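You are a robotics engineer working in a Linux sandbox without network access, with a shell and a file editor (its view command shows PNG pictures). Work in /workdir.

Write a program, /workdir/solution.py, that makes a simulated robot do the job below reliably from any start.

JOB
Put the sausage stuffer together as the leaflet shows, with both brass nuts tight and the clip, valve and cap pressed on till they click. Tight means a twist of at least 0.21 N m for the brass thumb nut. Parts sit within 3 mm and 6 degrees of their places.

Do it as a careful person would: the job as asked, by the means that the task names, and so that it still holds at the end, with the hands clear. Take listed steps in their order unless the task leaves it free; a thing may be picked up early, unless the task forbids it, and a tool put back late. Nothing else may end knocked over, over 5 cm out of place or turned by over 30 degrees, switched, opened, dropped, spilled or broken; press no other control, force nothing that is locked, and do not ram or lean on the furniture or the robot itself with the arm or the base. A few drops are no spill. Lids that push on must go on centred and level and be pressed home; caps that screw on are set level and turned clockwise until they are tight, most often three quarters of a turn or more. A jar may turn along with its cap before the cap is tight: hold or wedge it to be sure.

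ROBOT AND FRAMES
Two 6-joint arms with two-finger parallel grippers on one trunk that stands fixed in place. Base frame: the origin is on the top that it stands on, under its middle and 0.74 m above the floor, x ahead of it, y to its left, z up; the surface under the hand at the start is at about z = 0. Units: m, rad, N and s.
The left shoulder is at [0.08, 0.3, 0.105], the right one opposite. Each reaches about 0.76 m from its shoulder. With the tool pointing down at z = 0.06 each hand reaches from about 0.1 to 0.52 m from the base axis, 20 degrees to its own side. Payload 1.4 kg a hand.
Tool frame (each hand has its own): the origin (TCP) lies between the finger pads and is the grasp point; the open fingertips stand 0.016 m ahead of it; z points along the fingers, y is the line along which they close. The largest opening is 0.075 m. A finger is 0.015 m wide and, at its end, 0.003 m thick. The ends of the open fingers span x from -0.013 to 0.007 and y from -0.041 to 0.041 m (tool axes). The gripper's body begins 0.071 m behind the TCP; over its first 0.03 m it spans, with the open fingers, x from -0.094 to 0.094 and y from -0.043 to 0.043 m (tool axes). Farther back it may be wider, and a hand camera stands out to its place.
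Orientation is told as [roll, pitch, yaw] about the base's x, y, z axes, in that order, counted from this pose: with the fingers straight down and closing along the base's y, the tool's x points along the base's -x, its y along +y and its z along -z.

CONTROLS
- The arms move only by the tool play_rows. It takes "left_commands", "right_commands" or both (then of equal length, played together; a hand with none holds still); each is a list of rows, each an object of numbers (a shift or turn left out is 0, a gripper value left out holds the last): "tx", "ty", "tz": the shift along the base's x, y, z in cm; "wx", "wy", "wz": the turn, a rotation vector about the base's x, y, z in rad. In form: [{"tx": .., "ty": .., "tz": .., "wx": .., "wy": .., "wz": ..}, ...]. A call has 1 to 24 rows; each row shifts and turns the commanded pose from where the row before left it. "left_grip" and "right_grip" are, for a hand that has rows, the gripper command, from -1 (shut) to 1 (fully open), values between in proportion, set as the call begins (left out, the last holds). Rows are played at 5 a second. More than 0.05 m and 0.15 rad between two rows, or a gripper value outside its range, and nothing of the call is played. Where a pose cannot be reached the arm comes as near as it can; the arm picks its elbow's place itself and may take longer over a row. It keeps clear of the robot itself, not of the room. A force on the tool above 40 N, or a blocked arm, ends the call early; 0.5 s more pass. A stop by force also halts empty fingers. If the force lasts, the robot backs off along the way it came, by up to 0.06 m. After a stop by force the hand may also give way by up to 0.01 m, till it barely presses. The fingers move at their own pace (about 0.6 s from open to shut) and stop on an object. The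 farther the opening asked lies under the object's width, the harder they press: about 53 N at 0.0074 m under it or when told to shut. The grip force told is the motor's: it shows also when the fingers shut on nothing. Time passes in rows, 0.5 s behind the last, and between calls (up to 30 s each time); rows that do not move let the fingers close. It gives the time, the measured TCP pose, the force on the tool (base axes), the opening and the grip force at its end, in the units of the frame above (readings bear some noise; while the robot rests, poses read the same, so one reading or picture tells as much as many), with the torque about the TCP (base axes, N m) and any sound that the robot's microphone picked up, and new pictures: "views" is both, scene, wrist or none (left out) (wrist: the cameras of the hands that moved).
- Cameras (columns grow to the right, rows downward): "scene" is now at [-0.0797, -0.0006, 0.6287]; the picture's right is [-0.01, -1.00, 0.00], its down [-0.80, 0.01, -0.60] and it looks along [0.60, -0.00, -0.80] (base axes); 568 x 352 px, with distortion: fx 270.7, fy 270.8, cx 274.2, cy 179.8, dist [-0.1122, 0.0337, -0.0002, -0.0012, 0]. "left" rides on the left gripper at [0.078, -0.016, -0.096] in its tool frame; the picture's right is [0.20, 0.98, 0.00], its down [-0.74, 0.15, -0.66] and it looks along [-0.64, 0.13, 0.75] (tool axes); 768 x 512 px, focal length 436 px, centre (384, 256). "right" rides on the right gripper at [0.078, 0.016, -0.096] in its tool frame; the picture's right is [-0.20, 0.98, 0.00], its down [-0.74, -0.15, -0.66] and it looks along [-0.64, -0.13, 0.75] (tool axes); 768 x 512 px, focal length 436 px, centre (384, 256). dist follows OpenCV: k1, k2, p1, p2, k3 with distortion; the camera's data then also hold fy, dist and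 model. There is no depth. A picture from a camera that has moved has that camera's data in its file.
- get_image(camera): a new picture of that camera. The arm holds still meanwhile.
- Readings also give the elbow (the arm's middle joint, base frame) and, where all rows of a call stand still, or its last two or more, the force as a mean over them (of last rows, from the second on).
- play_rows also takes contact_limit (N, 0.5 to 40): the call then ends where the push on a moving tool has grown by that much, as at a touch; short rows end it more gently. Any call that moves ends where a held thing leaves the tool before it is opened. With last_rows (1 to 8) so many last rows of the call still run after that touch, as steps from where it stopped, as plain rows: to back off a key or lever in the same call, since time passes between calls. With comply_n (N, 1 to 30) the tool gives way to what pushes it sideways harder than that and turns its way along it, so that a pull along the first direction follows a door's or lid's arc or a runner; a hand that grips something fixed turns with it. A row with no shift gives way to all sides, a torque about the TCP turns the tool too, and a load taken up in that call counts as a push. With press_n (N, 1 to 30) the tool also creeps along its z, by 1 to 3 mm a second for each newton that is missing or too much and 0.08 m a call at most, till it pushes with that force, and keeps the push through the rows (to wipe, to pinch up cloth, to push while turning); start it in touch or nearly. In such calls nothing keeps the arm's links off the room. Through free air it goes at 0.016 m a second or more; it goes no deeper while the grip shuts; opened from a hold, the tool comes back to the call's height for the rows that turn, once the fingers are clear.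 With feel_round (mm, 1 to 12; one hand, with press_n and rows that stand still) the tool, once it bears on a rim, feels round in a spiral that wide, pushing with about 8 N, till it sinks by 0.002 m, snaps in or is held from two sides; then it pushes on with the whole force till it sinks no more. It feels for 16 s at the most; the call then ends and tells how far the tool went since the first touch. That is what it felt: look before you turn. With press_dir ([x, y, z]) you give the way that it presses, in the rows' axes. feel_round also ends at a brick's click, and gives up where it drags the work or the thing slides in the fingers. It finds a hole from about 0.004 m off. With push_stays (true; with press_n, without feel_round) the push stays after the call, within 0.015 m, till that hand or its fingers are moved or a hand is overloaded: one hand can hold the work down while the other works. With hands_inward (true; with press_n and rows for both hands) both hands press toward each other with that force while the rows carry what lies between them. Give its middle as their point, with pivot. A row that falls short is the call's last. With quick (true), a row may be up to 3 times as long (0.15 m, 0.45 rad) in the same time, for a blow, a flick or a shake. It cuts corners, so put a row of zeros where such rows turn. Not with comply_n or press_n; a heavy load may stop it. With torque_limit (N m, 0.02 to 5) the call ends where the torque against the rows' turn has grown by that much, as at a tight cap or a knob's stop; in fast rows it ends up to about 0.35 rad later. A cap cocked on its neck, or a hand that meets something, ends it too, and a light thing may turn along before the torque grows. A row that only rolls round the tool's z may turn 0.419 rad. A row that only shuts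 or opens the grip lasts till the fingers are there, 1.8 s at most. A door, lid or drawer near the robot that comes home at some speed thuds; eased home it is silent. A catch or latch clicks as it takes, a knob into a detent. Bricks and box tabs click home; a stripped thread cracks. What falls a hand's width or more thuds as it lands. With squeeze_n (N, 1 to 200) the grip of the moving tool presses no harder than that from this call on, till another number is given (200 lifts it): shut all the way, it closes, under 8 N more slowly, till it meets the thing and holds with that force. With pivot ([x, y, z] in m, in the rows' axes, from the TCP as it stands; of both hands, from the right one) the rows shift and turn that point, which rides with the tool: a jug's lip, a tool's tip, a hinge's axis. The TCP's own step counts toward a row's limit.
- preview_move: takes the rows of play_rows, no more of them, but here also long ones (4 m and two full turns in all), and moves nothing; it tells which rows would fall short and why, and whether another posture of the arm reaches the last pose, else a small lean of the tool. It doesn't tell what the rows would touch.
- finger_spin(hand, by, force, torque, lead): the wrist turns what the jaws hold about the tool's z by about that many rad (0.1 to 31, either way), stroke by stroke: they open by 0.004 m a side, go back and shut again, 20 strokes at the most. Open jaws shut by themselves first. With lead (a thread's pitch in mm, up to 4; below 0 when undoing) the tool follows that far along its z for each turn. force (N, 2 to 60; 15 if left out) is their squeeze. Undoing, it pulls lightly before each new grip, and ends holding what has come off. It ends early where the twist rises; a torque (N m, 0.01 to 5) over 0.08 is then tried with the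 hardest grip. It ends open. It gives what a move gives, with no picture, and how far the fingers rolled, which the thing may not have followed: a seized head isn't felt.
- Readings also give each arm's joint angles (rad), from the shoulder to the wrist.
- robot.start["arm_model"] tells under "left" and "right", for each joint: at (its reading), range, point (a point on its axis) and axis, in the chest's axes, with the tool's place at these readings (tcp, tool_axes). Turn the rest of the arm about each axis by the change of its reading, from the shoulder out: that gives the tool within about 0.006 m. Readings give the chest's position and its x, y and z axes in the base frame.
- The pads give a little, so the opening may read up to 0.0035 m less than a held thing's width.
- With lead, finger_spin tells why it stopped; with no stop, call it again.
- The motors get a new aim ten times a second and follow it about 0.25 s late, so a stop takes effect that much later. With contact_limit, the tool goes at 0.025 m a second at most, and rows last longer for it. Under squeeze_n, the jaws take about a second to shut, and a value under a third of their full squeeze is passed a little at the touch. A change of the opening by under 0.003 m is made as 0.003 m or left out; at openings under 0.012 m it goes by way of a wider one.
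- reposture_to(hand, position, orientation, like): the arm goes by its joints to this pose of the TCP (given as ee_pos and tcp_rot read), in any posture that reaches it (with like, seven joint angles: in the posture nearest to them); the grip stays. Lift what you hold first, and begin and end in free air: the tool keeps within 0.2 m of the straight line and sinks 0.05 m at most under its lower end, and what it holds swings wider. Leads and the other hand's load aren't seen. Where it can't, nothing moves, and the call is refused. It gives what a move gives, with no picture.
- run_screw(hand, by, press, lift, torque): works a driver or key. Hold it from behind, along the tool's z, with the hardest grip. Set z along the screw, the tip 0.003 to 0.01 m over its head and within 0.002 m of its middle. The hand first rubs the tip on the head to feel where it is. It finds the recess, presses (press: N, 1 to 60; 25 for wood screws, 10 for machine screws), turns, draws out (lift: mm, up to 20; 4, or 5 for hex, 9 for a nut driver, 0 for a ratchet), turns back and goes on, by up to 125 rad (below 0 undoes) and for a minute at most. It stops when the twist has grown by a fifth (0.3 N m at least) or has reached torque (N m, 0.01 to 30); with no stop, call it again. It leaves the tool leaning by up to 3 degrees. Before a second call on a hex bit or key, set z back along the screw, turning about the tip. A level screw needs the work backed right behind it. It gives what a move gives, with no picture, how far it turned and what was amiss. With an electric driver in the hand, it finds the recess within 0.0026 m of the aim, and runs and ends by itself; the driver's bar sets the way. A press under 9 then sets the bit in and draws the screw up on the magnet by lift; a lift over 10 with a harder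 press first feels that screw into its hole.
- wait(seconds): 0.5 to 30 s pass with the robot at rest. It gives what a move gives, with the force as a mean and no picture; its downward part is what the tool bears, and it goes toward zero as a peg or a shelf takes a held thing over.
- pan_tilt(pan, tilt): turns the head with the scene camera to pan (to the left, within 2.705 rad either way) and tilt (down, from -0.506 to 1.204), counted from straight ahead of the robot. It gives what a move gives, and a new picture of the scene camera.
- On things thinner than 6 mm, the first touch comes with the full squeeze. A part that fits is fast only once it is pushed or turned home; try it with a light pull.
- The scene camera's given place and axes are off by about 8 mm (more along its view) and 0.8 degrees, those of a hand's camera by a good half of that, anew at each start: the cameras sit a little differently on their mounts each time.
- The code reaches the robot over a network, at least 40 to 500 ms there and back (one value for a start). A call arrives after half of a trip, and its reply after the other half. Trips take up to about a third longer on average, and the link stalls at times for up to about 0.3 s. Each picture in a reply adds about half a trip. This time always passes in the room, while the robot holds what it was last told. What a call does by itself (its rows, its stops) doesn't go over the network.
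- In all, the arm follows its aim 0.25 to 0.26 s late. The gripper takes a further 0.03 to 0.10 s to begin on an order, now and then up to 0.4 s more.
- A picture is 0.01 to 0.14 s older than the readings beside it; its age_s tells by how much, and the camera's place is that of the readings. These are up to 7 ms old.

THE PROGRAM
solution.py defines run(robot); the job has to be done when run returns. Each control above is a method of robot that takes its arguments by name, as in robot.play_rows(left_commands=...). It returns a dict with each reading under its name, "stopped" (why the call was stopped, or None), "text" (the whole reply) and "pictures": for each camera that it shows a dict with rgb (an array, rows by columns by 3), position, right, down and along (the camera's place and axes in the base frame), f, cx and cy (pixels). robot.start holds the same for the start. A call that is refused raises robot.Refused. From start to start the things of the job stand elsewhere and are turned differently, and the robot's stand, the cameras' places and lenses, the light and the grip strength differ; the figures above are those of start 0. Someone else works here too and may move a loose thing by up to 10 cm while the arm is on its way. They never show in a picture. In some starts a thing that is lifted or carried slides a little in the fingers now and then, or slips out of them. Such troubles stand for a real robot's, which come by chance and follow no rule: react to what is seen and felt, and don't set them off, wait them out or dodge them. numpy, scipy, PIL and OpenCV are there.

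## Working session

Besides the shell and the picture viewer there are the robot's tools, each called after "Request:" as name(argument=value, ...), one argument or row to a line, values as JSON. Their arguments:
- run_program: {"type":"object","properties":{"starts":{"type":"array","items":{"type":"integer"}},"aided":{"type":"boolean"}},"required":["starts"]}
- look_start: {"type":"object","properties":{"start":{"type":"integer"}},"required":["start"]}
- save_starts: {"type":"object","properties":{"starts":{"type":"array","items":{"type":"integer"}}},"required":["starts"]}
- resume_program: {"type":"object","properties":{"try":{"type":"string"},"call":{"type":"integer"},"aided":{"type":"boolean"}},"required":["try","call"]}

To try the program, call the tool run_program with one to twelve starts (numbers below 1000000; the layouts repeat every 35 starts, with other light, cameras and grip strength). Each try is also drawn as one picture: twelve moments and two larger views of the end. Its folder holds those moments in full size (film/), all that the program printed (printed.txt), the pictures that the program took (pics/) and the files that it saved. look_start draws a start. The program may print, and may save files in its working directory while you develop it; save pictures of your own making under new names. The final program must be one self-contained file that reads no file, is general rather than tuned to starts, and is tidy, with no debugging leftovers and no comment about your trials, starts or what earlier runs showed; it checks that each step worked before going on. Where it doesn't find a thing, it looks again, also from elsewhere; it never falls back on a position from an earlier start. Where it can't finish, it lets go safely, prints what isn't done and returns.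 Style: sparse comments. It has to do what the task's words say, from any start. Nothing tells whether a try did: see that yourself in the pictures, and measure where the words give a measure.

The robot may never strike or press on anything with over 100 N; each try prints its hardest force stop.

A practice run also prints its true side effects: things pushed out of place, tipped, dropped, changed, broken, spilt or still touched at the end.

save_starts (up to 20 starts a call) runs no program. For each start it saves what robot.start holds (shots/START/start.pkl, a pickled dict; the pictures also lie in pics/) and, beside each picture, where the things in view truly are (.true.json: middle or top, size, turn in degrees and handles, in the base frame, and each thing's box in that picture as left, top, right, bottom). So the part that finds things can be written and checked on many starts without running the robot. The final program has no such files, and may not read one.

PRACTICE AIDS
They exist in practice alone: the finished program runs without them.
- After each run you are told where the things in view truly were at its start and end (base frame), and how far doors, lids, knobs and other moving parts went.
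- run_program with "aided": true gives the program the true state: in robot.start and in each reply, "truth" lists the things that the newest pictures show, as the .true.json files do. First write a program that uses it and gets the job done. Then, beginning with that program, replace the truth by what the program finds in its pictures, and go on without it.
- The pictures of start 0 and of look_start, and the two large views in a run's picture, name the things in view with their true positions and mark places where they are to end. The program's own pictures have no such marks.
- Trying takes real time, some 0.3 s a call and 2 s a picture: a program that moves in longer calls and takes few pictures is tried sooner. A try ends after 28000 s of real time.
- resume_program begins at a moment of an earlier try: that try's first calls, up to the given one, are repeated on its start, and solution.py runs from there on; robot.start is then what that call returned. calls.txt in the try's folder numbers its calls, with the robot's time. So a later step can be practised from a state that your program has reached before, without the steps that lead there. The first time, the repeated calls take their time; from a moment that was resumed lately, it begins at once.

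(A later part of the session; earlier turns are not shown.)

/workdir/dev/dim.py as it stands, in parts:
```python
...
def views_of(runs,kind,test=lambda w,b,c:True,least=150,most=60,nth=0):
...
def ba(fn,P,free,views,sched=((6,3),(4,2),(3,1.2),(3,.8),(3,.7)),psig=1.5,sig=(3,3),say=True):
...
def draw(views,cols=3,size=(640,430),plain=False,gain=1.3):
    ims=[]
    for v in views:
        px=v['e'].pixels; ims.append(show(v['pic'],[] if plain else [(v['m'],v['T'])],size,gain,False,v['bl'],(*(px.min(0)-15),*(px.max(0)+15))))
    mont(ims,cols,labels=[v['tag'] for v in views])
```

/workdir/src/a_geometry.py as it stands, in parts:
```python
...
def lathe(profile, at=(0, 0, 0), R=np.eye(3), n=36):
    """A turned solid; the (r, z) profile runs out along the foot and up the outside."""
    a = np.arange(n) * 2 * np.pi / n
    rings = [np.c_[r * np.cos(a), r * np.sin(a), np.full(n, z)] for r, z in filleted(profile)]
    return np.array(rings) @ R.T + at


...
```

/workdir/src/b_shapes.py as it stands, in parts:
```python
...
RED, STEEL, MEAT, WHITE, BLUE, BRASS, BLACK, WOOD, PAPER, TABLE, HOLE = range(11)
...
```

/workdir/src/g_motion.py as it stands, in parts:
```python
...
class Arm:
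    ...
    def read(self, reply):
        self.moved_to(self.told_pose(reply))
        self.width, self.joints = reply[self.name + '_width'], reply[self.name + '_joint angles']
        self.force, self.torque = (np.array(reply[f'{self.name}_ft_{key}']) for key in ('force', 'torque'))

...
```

View /tmp/m.png

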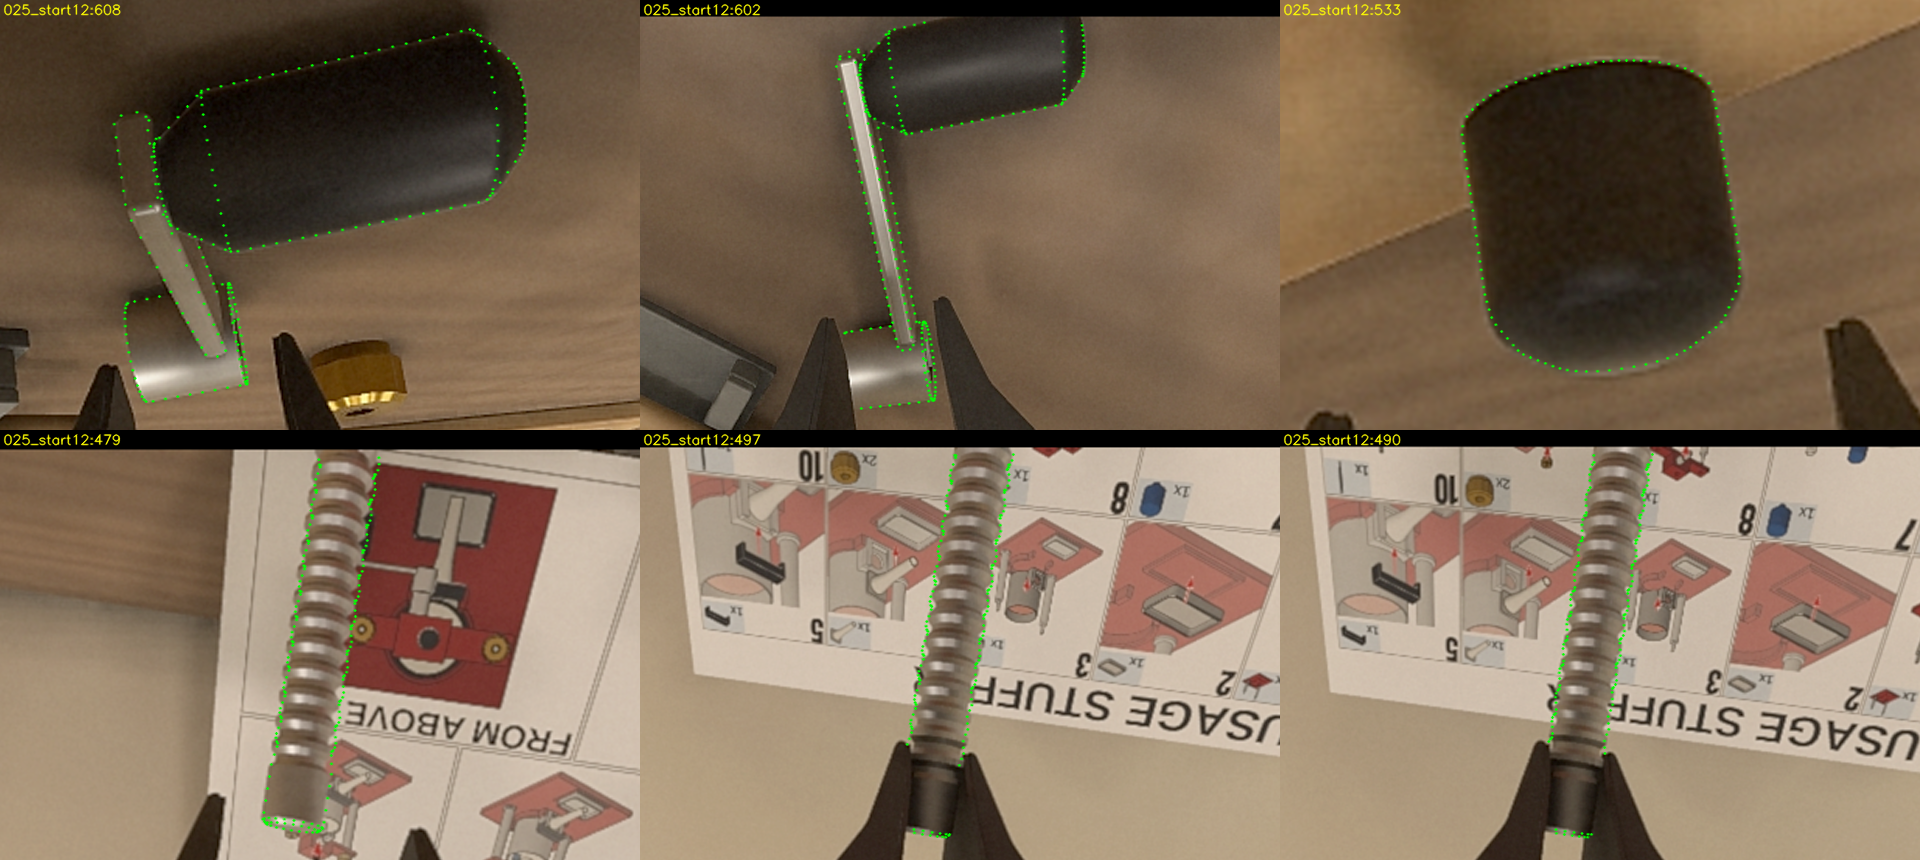

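```bash
cd /workdir; cat > /tmp/a.py <<'EOF'
exec(open('/workdir/dev/dim.py').read())
def rod(P,N):
    pr=[(0,0),(P['tr']-.7,0),(P['tr'],.7),(P['tr'],P['z0']-N*P['p']-P['g'])]
    for k in range(N-1,-1,-1):
        z=P['z0']-k*P['p']; pr+=[(P['ri'],z-P['p']+P['g']),(P['ro'],z-P['p']/2-P['w']),(P['ro'],z-P['p']/2+P['w']),(P['ri'],z-P['g'])]
    return [(STEEL,lathe(pr+[(P['ri'],P['z0']+P['g']),(P['hr'],P['z1']),(P['hr'],128.3),(P['hr']-.7,129),(0,129)],n=20))]
V3=views_of(['025_start12'],'rod',lambda w,b,c:c<556,200,30)[::2]
res=[]
for p,z0 in itertools.product((5.5,6,6.5),(112,114,116)):
    for v in V3: v['T']=v['T0']
    N=int(92/p); P=dict(z0=z0,p=p,ri=4.6,ro=6,w=.7,g=.5,hr=6,z1=z0+1.8,tr=4.4)
    P=ba(lambda P:rod(P,N),P,list(P),V3,sig=(1,2),say=False); q=np.mean([v['q'] for v in V3])
    res.append((q,P,[dict(v) for v in V3])); print('%.2f'%q,N,{k:round(float(v),2) for k,v in P.items()})
best=max(res,key=lambda r:r[0])[2]; print([v['tag'] for v in best])
draw([best[0],best[-3],best[-2]],size=(640,700))
EOF
python3 /tmp/a.py
```

```text
0.43 16 {'z0': 111.32, 'p': 5.3, 'ri': 5.74, 'ro': 5.81, 'w': 1.4, 'g': 0.96, 'hr': 5.89, 'z1': 114.3, 'tr': 4.52}
0.45 16 {'z0': 114.37, 'p': 5.49, 'ri': 5.74, 'ro': 5.86, 'w': 0.65, 'g': 0.22, 'hr': 5.88, 'z1': 115.94, 'tr': 4.51}
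0.46 16 {'z0': 116.05, 'p': 5.39, 'ri': 5.83, 'ro': 5.8, 'w': 0.68, 'g': 0.2, 'hr': 5.88, 'z1': 117.79, 'tr': 4.51}
0.44 15 {'z0': 110.9, 'p': 5.76, 'ri': 5.77, 'ro': 5.83, 'w': 0.88, 'g': 0.79, 'hr': 5.84, 'z1': 113.89, 'tr': 4.52}
0.46 15 {'z0': 113.98, 'p': 5.83, 'ri': 5.84, 'ro': 5.78, 'w': 0.66, 'g': 0.23, 'hr': 5.88, 'z1': 115.9, 'tr': 4.51}
0.46 15 {'z0': 116.08, 'p': 5.97, 'ri': 5.79, 'ro': 5.83, 'w': 0.7, 'g': 0.23, 'hr': 5.89, 'z1': 117.75, 'tr': 4.51}
0.44 14 {'z0': 111.52, 'p': 6.26, 'ri': 5.81, 'ro': 5.83, 'w': 0.71, 'g': 0.69, 'hr': 5.85, 'z1': 113.84, 'tr': 4.52}
0.46 14 {'z0': 113.87, 'p': 6.29, 'ri': 5.8, 'ro': 5.8, 'w': 0.65, 'g': 0.82, 'hr': 5.85, 'z1': 115.64, 'tr': 4.52}
0.45 14 {'z0': 115.92, 'p': 6.35, 'ri': 5.8, 'ro': 5.82, 'w': 0.8, 'g': 0.78, 'hr': 5.88, 'z1': 117.82, 'tr': 4.52}
['025_start12:479', '025_start12:490', '025_start12:500', '025_start12:508', '025_start12:511', '025_start12:505', '025_start12:509', '025_start12:515', '025_start12:544', '025_start12:522']
```

View /tmp/m.png

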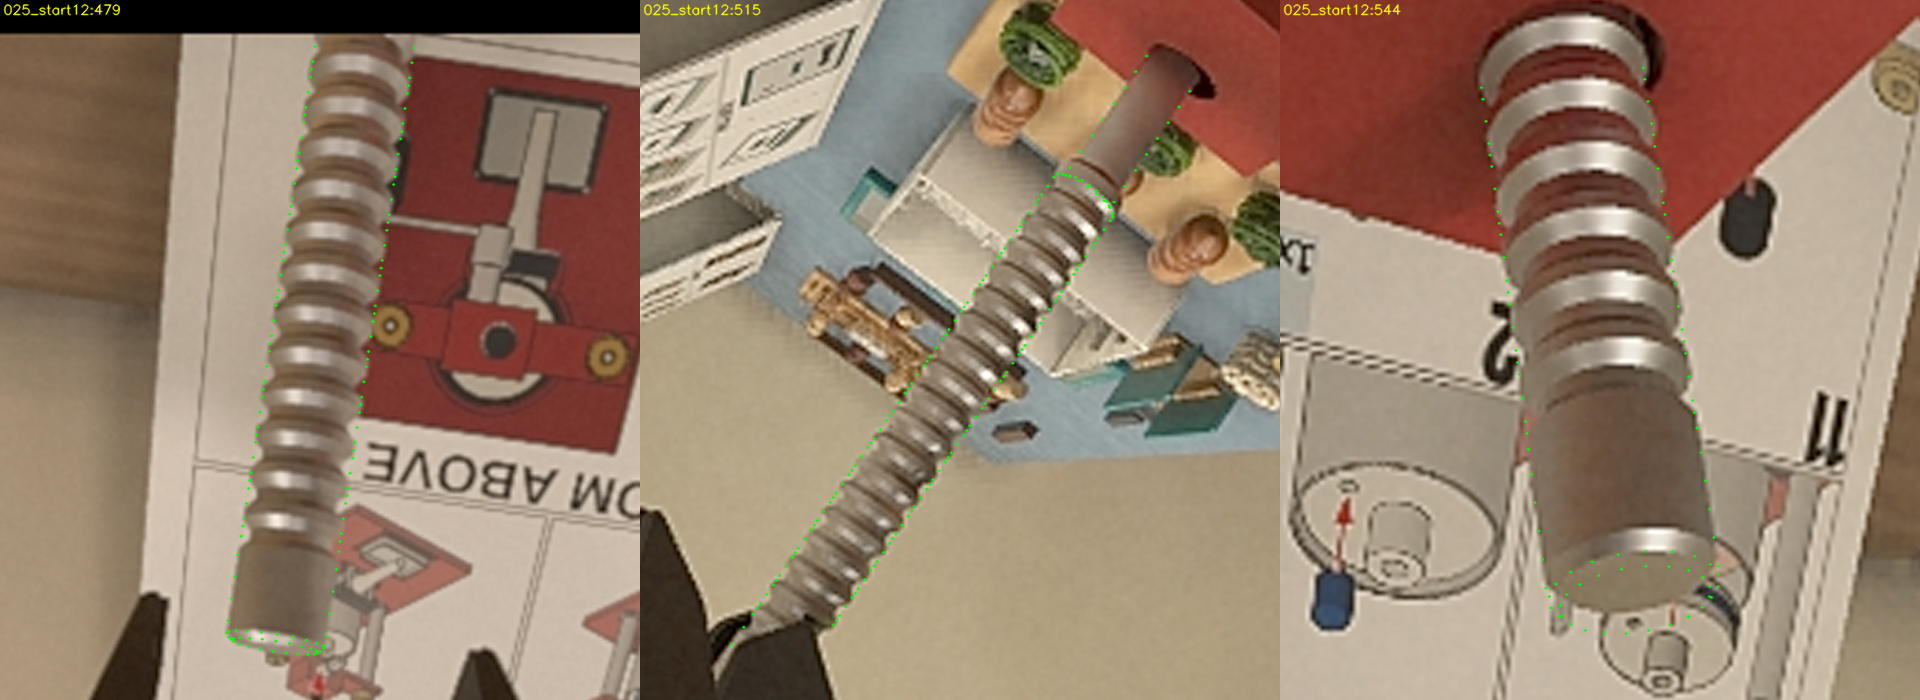

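```bash
cd /workdir && ls && wc -l src/*.py dev/*.py && cat build.py && cat src/a_geometry.py src/b_shapes.py
```

```text
build.py
dev
pics
runs
shots
solution.py
src
start0
tab.py
   241 src/a_geometry.py
   131 src/b_shapes.py
   102 src/d_arm.py
   159 src/e_filter.py
   275 src/f_vision.py
   162 src/g_motion.py
   185 src/h_world.py
     4 src/i_find.py
   333 src/j_plan.py
    70 src/k_steps.py
   436 src/m_handle.py
    85 src/n_job.py
    94 dev/ba.py
    77 dev/base0.py
     7 dev/c.py
    33 dev/colours.py
    50 dev/dim.py
    18 dev/eng.py
    17 dev/feas.py
    28 dev/fit_fingers.py
    16 dev/fit_frame.py
    35 dev/fit_kin.py
    32 dev/fit_parts.py
    30 dev/fitfk.py
   183 dev/hooks.py
    20 dev/j.py
     8 dev/lib.py
    14 dev/mont.py
     6 dev/o.py
    15 dev/offline.py
    53 dev/runs.py
    68 dev/shapes_p.py
     8 dev/sub.py
    15 dev/tab.py
    40 dev/truth.py
    25 dev/x_stiff.py
  3075 total
#!/usr/bin/env python3
"""build.py final | build.py [truth=1] [stop=NAME] [skip=a,b] [state=FILE] [extra=FILE]"""
import sys,glob,re,base64,zlib
src=''.join(open(f).read() for f in sorted(glob.glob('/workdir/src/*.py')))
if sys.argv[1:]==['final']:
    src=re.sub(r'^ *note\(.*\)\n','',src,flags=re.M)
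    assert 'note(' not in src
else:
    cfg=dict(a.split('=',1) for a in sys.argv[1:])
    if 'skip' in cfg: cfg['skip']=cfg['skip'].split(',')
    if 'state' in cfg:
        f,=glob.glob(cfg['state']); print('resume at call',int(re.search(r'state_(\d+)',f).group(1)),f)
        cfg['state']=base64.b64encode(zlib.compress(open(f,'rb').read())).decode()
    t=open('/workdir/dev/truth.py').read(); t=t[:t.index('def show')]
    src+='\n\nCONFIG=%r\n'%cfg+t+open('/workdir/dev/hooks.py').read()
    if 'extra' in cfg: src+=open(cfg['extra']).read()
compile(src,'solution.py','exec'); open('/workdir/solution.py','w').write(src)
"""Assembles the sausage stuffer: model-based vision, planned grasps and guarded insertions."""
import collections
import functools
import itertools
import re

import cv2
import numpy as np
from scipy import ndimage
from scipy.sparse import csgraph
from scipy.spatial import cKDTree

MM = 1e-3
DEG = np.pi / 180
EX, EY, EZ = np.eye(3)


# ---------------------------------------------------------------- poses

def norm(v):
    return np.sqrt(np.einsum('...i,...i->...', v, v))


def unit(v):
    v = np.asarray(v, float)
    return v / np.maximum(np.linalg.norm(v, axis=-1, keepdims=True), 1e-12)


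def rot(w):
    return cv2.Rodrigues(np.asarray(w, float))[0]


def rotvec(R):
    w = np.array([R[2, 1] - R[1, 2], R[0, 2] - R[2, 0], R[1, 0] - R[0, 1]]) / 2
    angle = np.arctan2(norm(w), (np.trace(R) - 1) / 2)
    return unit(w) * angle if angle < 3 else cv2.Rodrigues(np.array(R))[0].ravel()


def about_axis(k, angle):
    i, j = (k + 1) % 3, (k + 2) % 3
    R = np.zeros(np.shape(angle) + (3, 3))
    R[..., k, k] = 1
    R[..., i, i] = R[..., j, j] = np.cos(angle)
    R[..., j, i] = np.sin(angle)
    R[..., i, j] = -R[..., j, i]
    return R


rx, ry, rz = (functools.partial(about_axis, k) for k in range(3))


def pose(p=(0, 0, 0), R=np.eye(3)):
    T = np.zeros(np.broadcast_shapes(np.shape(p)[:-1], np.shape(R)[:-2]) + (4, 4))
    T[..., :3, :3], T[..., :3, 3], T[..., 3, 3] = R, p, 1
    return T


def inv(T):
    return np.linalg.inv(T)


def apply(T, points):
    return np.asarray(points) @ T[:3, :3].T + T[:3, 3]


def shifted(T, d):
    return pose(T[..., :3, 3] + d, T[..., :3, :3])


def turned(T, w, about):
    R = rot(w)
    return pose(about + R @ (T[:3, 3] - about), R @ T[:3, :3])


def skew(v):
    return np.array([[0, -v[2], v[1]], [v[2], 0, -v[0]], [-v[1], v[0], 0]])


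def arc_factor(w):
    angle, W = max(norm(w), 1e-4), skew(w)
    return np.eye(3) + (1 - np.cos(angle)) / angle ** 2 * W + (angle - np.sin(angle)) / angle ** 3 * W @ W


def nudge(twist):
    return pose(arc_factor(twist[3:]) @ twist[:3], rot(twist[3:]))


def twist_between(A, B):
    """The twist, in A's axes, for which A @ nudge(twist) is B."""
    D = inv(A) @ B
    w = rotvec(D[:3, :3])
    return np.r_[np.linalg.solve(arc_factor(w), D[:3, 3]), w]


def blend(A, B, t):
    R = rot(t * rotvec(B[:3, :3] @ A[:3, :3].T)) @ A[:3, :3]
    return pose(A[:3, 3] + t * (B[:3, 3] - A[:3, 3]), R)


def line(A, B, step, turn=0.08):
    """Poses from just after A up to B."""
    count = max(norm(B[:3, 3] - A[:3, 3]) / step, norm(twist_between(A, B)[3:]) / turn, 1)
    return [blend(A, B, t) for t in np.linspace(0, 1, int(np.ceil(count)) + 1)[1:]]


def spread(shift, turn):
    """Covariance of a twist from deviations in mm and degrees."""
    return np.diag(np.r_[np.broadcast_to(shift, 3) * MM, np.broadcast_to(turn, 3) * DEG] ** 2)


def adjoint(T):
    A = np.zeros((6, 6))
    A[:3, :3] = A[3:, 3:] = T[:3, :3]
    A[:3, 3:] = skew(T[:3, 3]) @ T[:3, :3]
    return A


def swing(a, b):
    """The shortest turn, as a rotation vector, that takes direction a to b."""
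    w = np.cross(a, b)
    return unit(w) * np.arctan2(norm(w), np.dot(a, b))


def wrap(a):
    return (a + np.pi) % (2 * np.pi) - np.pi


# ---------------------------------------------------------------- meshes

def filleted(corners, steps=4):
    """Turns (x, y[, radius]) corners into a polyline with arcs."""
    out = []
    for i, c in enumerate(corners):
        p = np.array(c[:2], float)
        if len(c) < 3:
            out.append(p)
            continue
        a, b = (unit(np.array(corners[k % len(corners)][:2]) - p) for k in (i - 1, i + 1))
        half = np.arccos(a @ b) / 2
        centre = p + unit(a + b) * c[2] / np.sin(half)
        u, v = (p + d * c[2] / np.tan(half) - centre for d in (a, b))
        out += [centre + c[2] * unit(u + (v - u) * t) for t in np.linspace(0, 1, steps + 1)]
    return np.array(out)


def lathe(profile, at=(0, 0, 0), R=np.eye(3), n=36):
    """A turned solid; the (r, z) profile runs out along the foot and up the outside."""
    a = np.arange(n) * 2 * np.pi / n
    rings = [np.c_[r * np.cos(a), r * np.sin(a), np.full(n, z)] for r, z in filleted(profile)]
    return np.array(rings) @ R.T + at


def slab(width, depth, corner, profile, at=(0, 0, 0), R=np.eye(3)):
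    """A rounded rectangle swept along an (inset, z) profile; an inset of 99 closes it."""
    rings = []
    for inset, z in filleted(profile):
        w, d = max(width / 2 - inset, 1e-3), max(depth / 2 - inset, 1e-3)
        r = min(corner, w / 2, d / 2)
        loop = filleted([(w, -d, r), (w, d, r), (-w, d, r), (-w, -d, r)])
        rings.append(np.c_[loop, np.full(len(loop), z)])
    return np.array(rings) @ R.T + at


def prism(outline, z0, z1, at=(0, 0, 0), R=np.eye(3)):
    loop = filleted(outline)
    middle = np.tile(loop.mean(0), (len(loop), 1))
    rings = [np.c_[xy, np.full(len(loop), z)] for xy, z in ((middle, z0), (loop, z0), (loop, z1), (middle, z1))]
    return np.array(rings) @ R.T + at


def box(x0, x1, y0, y1, z0, z1):
    (x0, x1), (y0, y1) = sorted((x0, x1)), sorted((y0, y1))
    return prism([(x1, y0), (x1, y1), (x0, y1), (x0, y0)], z0, z1)


class Mesh:
    """Quads and edges of some lofts, given in mm as (colour, rings) pairs."""

    def __init__(self, lofts):
        quads, normals, ends, sides, colours = [], [], [], [], []
        for colour, G in lofts:
            G = G * MM
            H = np.roll(G, -1, 1)
            N = unit(np.cross(H[1:] - G[:-1], G[1:] - H[:-1]))
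            quads.append(np.stack([G[:-1], H[:-1], H[1:], G[1:]], 2).reshape(-1, 4, 3))
            normals.append(N.reshape(-1, 3))
            colours += [colour] * len(normals[-1])
            rim = np.concatenate([np.zeros_like(N[:1]), N, np.zeros_like(N[:1])])
            for a, b, m, n in ((G, H, rim[:-1], rim[1:]), (G[:-1], G[1:], np.roll(N, 1, 1), N)):
                ends.append(np.stack([a, b], 2).reshape(-1, 2, 3))
                sides.append(np.stack([m, n], 2).reshape(-1, 2, 3))
        self.quads, self.normals = np.concatenate(quads), np.concatenate(normals)
        self.ends, self.sides = np.concatenate(ends), np.concatenate(sides)
        self.colours = np.array(colours)
        self.area = norm(np.cross(self.quads[:, 2] - self.quads[:, 0], self.quads[:, 3] - self.quads[:, 1])) / 2
        self.real = norm(self.ends[:, 1] - self.ends[:, 0]) > 0.05 * MM
        self.crease = (self.sides[:, 0] * self.sides[:, 1]).sum(1) < np.cos(33 * DEG)
        self.vertices = np.unique(self.quads.reshape(-1, 3).round(5), axis=0)
        self.centre = (self.vertices.min(0) + self.vertices.max(0)) / 2
        self.radius = norm(self.vertices - self.centre).max()

    def surface(self, step):
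        """Evenly spread surface points with their normals and colours."""
        q = self.quads
        nu = np.ceil(np.maximum(norm(q[:, 1] - q[:, 0]), norm(q[:, 2] - q[:, 3])) / step * 1.5).astype(int)
        nv = np.ceil(np.maximum(norm(q[:, 3] - q[:, 0]), norm(q[:, 2] - q[:, 1])) / step * 1.5).astype(int)
        count = nu * nv * (self.area > 1e-9)
        face = np.repeat(np.arange(len(q)), count)
        k = np.arange(len(face)) - np.repeat(np.cumsum(count) - count, count)
        u, v = ((k % nu[face] + 0.5) / nu[face])[:, None], ((k // nu[face] + 0.5) / nv[face])[:, None]
        p = (q[face, 0] * (1 - u) + q[face, 1] * u) * (1 - v) + (q[face, 3] * (1 - u) + q[face, 2] * u) * v
        cells = np.c_[np.floor(p / step), np.round(0.7 * self.normals[face])].astype(int)
        keep = np.unique(cells, axis=0, return_index=True)[1]
        return p[keep], self.normals[face[keep]], self.colours[face[keep]]

    def outline(self, eye):
        """Edges that show as lines from a point in the mesh's own frame."""
        facing = (self.sides * (eye - self.ends[:, :1])).sum(2) > 0
        contour = facing[:, 0] != facing[:, 1]
        return np.flatnonzero(self.real & (contour | (self.crease & facing.any(1))))

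    def first_hit(self, T, rays):
        """Depth at which camera rays (z = 1) meet the mesh, posed at T in the camera's frame."""
        depth = np.full(len(rays), np.inf)
        centre = apply(T, self.centre)
        near = np.flatnonzero(norm(np.cross(unit(rays), centre)) < self.radius)
        if not len(near):
            return depth
        eye = inv(T)[:3, 3]
        offset = (self.normals * (self.quads[:, 0] - eye)).sum(1)
        front = (offset < 0) & (self.area > 1e-9)
        q = self.quads[front] - eye
        walls = np.cross(np.roll(q, -1, 1), q).astype(np.float32)
        d = rays[near] @ T[:3, :3]
        inside = np.ones((len(d), len(q)), bool)
        for k in range(4):
            inside &= d.astype(np.float32) @ walls[:, k].T >= -1e-11
        i, j = np.nonzero(inside)
        t = offset[front][j] / np.minimum((d[i] * self.normals[front][j]).sum(1), -1e-9)
        np.minimum.at(depth, near[i], t)
        return depth


# ---------------------------------------------------------------- parts

RED, STEEL, MEAT, WHITE, BLUE, BRASS, BLACK, WOOD, PAPER, TABLE, HOLE = range(11)
FRONT = rx(np.pi / 2)
UPRIGHT, ON_SIDE, UPSIDE_DOWN = np.eye(3), rx(np.pi / 2), rx(np.pi)
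ALL_ROUND = rz(np.arange(24) * 15 * DEG)
HALF_TURN = rz(np.array([0, np.pi]))
VENT = np.array([24.4, 0, 18])

# Where to pinch a part (mm): the middle, the closing axis, the width, and half the faces' length and height
Site = collections.namedtuple('Site', 'centre axis width half_length half_height cost', defaults=[0])


class Shape:
    """A part's looks and bulk, the turns that leave it alike, how it can lie and where it can be pinched."""

    def __init__(self, lofts, alike=(UPRIGHT,), rests=(UPRIGHT,), sites=(), lean=180, glare=0.1):
        self.mesh, self.glare = Mesh(lofts), glare * MM
        self.alike, self.round, self.sites, self.lean = pose(R=np.array(alike)), len(alike) > 4, sites, lean
        self.rests = [pose(-(self.mesh.vertices @ R[2]).min() * EZ, R) for R in rests]
        self.cell = np.clip(self.mesh.radius / 30, 2.5 * MM, 6 * MM)
        skin = self.mesh.surface(self.cell / 2.5)[0]
        self.tree, self.corner = cKDTree(skin), skin.min(0) - 0.08
        empty = np.ones(np.ceil((skin.max(0) + 0.08 - self.corner) / self.cell).astype(int), bool)
        empty[tuple(((skin - self.corner) / self.cell).astype(int).T)] = False
        self.field = (ndimage.distance_transform_edt(empty) * self.cell).astype(np.float32)
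        self.cloud = self.mesh.surface(np.clip(self.mesh.radius / 10, 3 * MM, 8 * MM))[0]
        self.corners = np.array(list(itertools.product(*zip(skin.min(0), skin.max(0)))))
        self.patches = self.mesh.surface(self.mesh.radius / 12)

    def distance(self, points):
        cells = np.clip(((points - self.corner) / self.cell).astype(int), 0, np.array(self.field.shape) - 1)
        d = self.field[cells[..., 0], cells[..., 1], cells[..., 2]]
        near = d < 2.1 * self.cell
        d[near] = self.tree.query(points[near])[0]
        return d


def frame_shape():
    ring = [[(r * np.cos(a), r * np.sin(a), z) for r, z in ((39.7, 14), (39.7, 25.8), (46, 25.8), (46, 14))]
            for a in np.linspace(-54.6, 234.6, 56) * DEG]
    rim = [[(x * (37.1 + out), y * (26.3 + out) - 115, z) for x, y in ((1, -1), (1, 1), (-1, 1), (-1, -1))]
           for out, z in ((3.3, 14), (3.3, 17.2), (0, 17.2), (0, 14))]
    post = [(12, 14), (12, 17.8), (9, 20.1), (9, 144), (3.7, 144), (3.7, 170), (2.5, 171.3), (0, 171.3)]
    lofts = [(RED, slab(179.7, 209.6, 4.1, [(120, 1.4), (0, 1.4, 4.2), (0, 14, 4.2), (120, 14)], at=(0, -45, 0))),
             (RED, np.array(ring)), (RED, np.array(rim))]
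    for s in (-1, 1):
        lofts += [(RED, box(s * 23.5, s * 29.8, -51.7, -34.3, 14, 27.4)), (STEEL, lathe(post, at=(s * 70, 0, 0)))]
    return Shape(lofts, glare=0.3)


def barrel_shape():
    lofts = [(STEEL, lathe([(0, 0), (39.5, 0), (39.5, 95), (37.3, 95), (37.3, 71)], n=72)),
             (MEAT, lathe([(37.3, 71), (0, 71)], n=72)),
             (STEEL, box(-22, 22, -45.4, -33, 3.5, 41)), (STEEL, box(-22, 22, -53.4, -45.4, 3.5, 6.5))]
    for s in (-1, 1):
        lofts += [(STEEL, box(s * 18, s * 22.1, -53.4, -45.4, 6.5, 41)),
                  (STEEL, box(s * 13.5, s * 18, -53.4, -50.6, 6.5, 39))]
    return Shape(lofts, sites=[Site(R @ (38.4, 0, 85), R @ EX, 2.2, 1, 10) for R in ALL_ROUND], lean=40, glare=0.4)


def horn_shape():
    flange = prism([(16.9 * x, 16.9 * y, 4.5) for x, y in ((1, -1), (1, 1), (-1, 1), (-1, -1))], 0, 4, R=FRONT)
    tube = lathe([(12.6, 4), (8.05, 32.5), (6.6, 86), (5.4, 86), (5.4, 60)], R=FRONT)
    return Shape([(WHITE, flange), (WHITE, tube)], ry(np.arange(4) * np.pi / 2), (rx(7.2 * DEG), rx(-np.pi / 2)),
                 [Site((0, -24, 0), EX, 21, 8, 0, 0.4), Site((0, -44, 0), EX, 16, 10, 0)])


def clip_shape():
    lofts = [(BLACK, slab(52, 14.6, 1.9, [(99, 8.9), (0, 8.9), (0, 17.7, 1.9), (99, 17.7)]))]
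    lofts += [(BLACK, box(s * 22.7, s * 26, -7.15, 7.15, 0, 8.9)) for s in (-1, 1)]
    return Shape(lofts, HALF_TURN, (UPRIGHT, ON_SIDE, UPSIDE_DOWN), [Site((0, 0, 9), EX, 52, 6, 8)])


def piston_shape():
    return Shape([(WHITE, lathe([(0, 0), (36, 0, 1.5), (36, 6)], n=64)), (BLUE, lathe([(36, 6), (36, 11)], n=64)),
                  (WHITE, lathe([(36, 11), (36, 18, 1), (11, 18)], n=64)),
                  (WHITE, lathe([(11, 18), (11, 36), (4.9, 36), (4.9, 18)])),
                  (HOLE, lathe([(3.05, 0), (3.05, -18)], at=VENT, n=20))],
                 sites=[Site((0, 0, 28), R @ EX, 22, 0, 8) for R in ALL_ROUND[:12]], lean=50)


def yoke_shape():
    lofts = [(RED, box(-86, 86, -15.9, 15.9, 0.3, 9.7)), (RED, box(-19.8, 33.8, -21.9, 21.9, 10, 45)),
             (STEEL, lathe([(9, 22), (9, 43.9), (0, 43.9)], at=(16, 0, 28.2), R=FRONT)),
             (STEEL, box(11.4, 20.6, -67.9, -43.9, 23.6, 32.8))]
    lofts += [(HOLE, lathe([(r, z), (r, 0)], at=(x, 0, 0), n=24))
              for x, r, z in ((-70, 4.9, 9.7), (70, 4.9, 9.7), (0, 6.5, 45))]
    return Shape(lofts, lean=60, sites=[Site((7, -3, 33), EX, 53.6, 10, 12), Site((-5, 0, 35), EY, 43.8, 10, 10, 0.4)])


def crank_shape():
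    socket = [[(5.3 * x, y, 5.3 * z) for x, z in ((1, -1), (1, 1), (-1, 1), (-1, -1))] for y in (0, -21.8)]
    grip = [(0, 19.6), (6, 19.6), (9.8, 25), (10.2, 60), (6, 64.4), (0, 64.4)]
    return Shape([(STEEL, lathe([(0, 0), (10.9, 0), (10.9, 21.8), (0, 21.8)], R=FRONT)), (HOLE, np.array(socket)),
                  (STEEL, box(8, 77, -19.6, -15.5, -6.5, 6.5)), (BLACK, lathe(grip, at=(70, 0, 0), R=FRONT))],
                 rests=(UPRIGHT, ry(np.pi)), glare=0.4,
                 sites=[Site((33, -17.6, 0), EY, 4.2, 12, 6.5), Site((70, -42, 0), EX, 20, 14, 0, 2)])


def rod_shape():
    profile = [(0, 0), (4.4, 0), (4.4, 20), (5.7, 24), (5.7, 114), (6, 115), (6, 129, 1), (0, 129)]
    return Shape([(STEEL, lathe(profile, n=20))], ALL_ROUND, (ON_SIDE,), [Site((0, 0, 120), EX, 12, 0, 8)], glare=0.4)


def board_shape():
    return Shape([(WOOD, slab(270, 70, 2, [(150, 0), (0, 0), (0, 10, 1.5), (150, 10)])),
                  (WOOD, lathe([(15.9, 10), (15.9, 34), (5, 34), (5, 10)], at=(-105, 0, 0))),
                  (WOOD, lathe([(8, 10), (8, 17), (3, 17), (3, 10)], at=(-55, 0, 0)))])


@functools.lru_cache()
def shapes():
    lying = (UPRIGHT, ON_SIDE, UPSIDE_DOWN)
    pan = [(99, 0), (0, 0, 1.5), (0, 10), (0.25, 13.7), (1.9, 13.7), (2, 2, 1.5), (99, 2)]
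    valve = [(0, -4.8), (2.2, -4.8), (2.75, -3.8), (2.75, 0), (7, 0), (7, 15.6, 1.9), (0, 15.6)]
    nut = [(3.9, 0), (11, 0), (11, 5.1), (13.6, 5.1), (13.6, 15.6), (11.8, 18), (3.9, 18), (3.9, 0)]
    cap = [(6, 0), (11, 0), (11, 21, 5), (0, 21)]
    sheet = slab(420, 297, 1, [(250, -2), (0, -2), (0, 0), (250, 0)], at=rx(63 * DEG) @ (0, 148.5, 0), R=rx(63 * DEG))
    return dict(
        frame=frame_shape(), barrel=barrel_shape(), horn=horn_shape(), clip=clip_shape(), piston=piston_shape(),
        yoke=yoke_shape(), crank=crank_shape(), rod=rod_shape(), board=board_shape(), leaflet=Shape([(PAPER, sheet)]),
        pan=Shape([(STEEL, slab(72, 50, 4.7, pan))], HALF_TURN, lean=60, glare=0.8,
                  sites=[Site((0, 0, 8), EY, 50, 12, 6), Site((34.8, 0, 8), EX, 2.4, 8, 6, 1),
                         Site((0, 23.8, 8), EY, 2.4, 12, 6, 1), Site((-34.8, 0, 8), EX, 2.4, 8, 6, 1),
                         Site((0, -23.8, 8), EY, 2.4, 12, 6, 1)]),
        valve=Shape([(BLUE, lathe(valve, n=24))], ALL_ROUND, lying[1:], [Site((0, 0, 7.5), EX, 14, 0, 7)]),
        nut=Shape([(BRASS, lathe(nut))], ALL_ROUND, lying, [Site((0, 0, 10.4), EX, 27.4, 0, 5.3)], glare=0.25),
        cap=Shape([(BLACK, lathe(cap))], ALL_ROUND, lying, [Site((0, 0, 8.5), EX, 22, 0, 8.5)]))
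```

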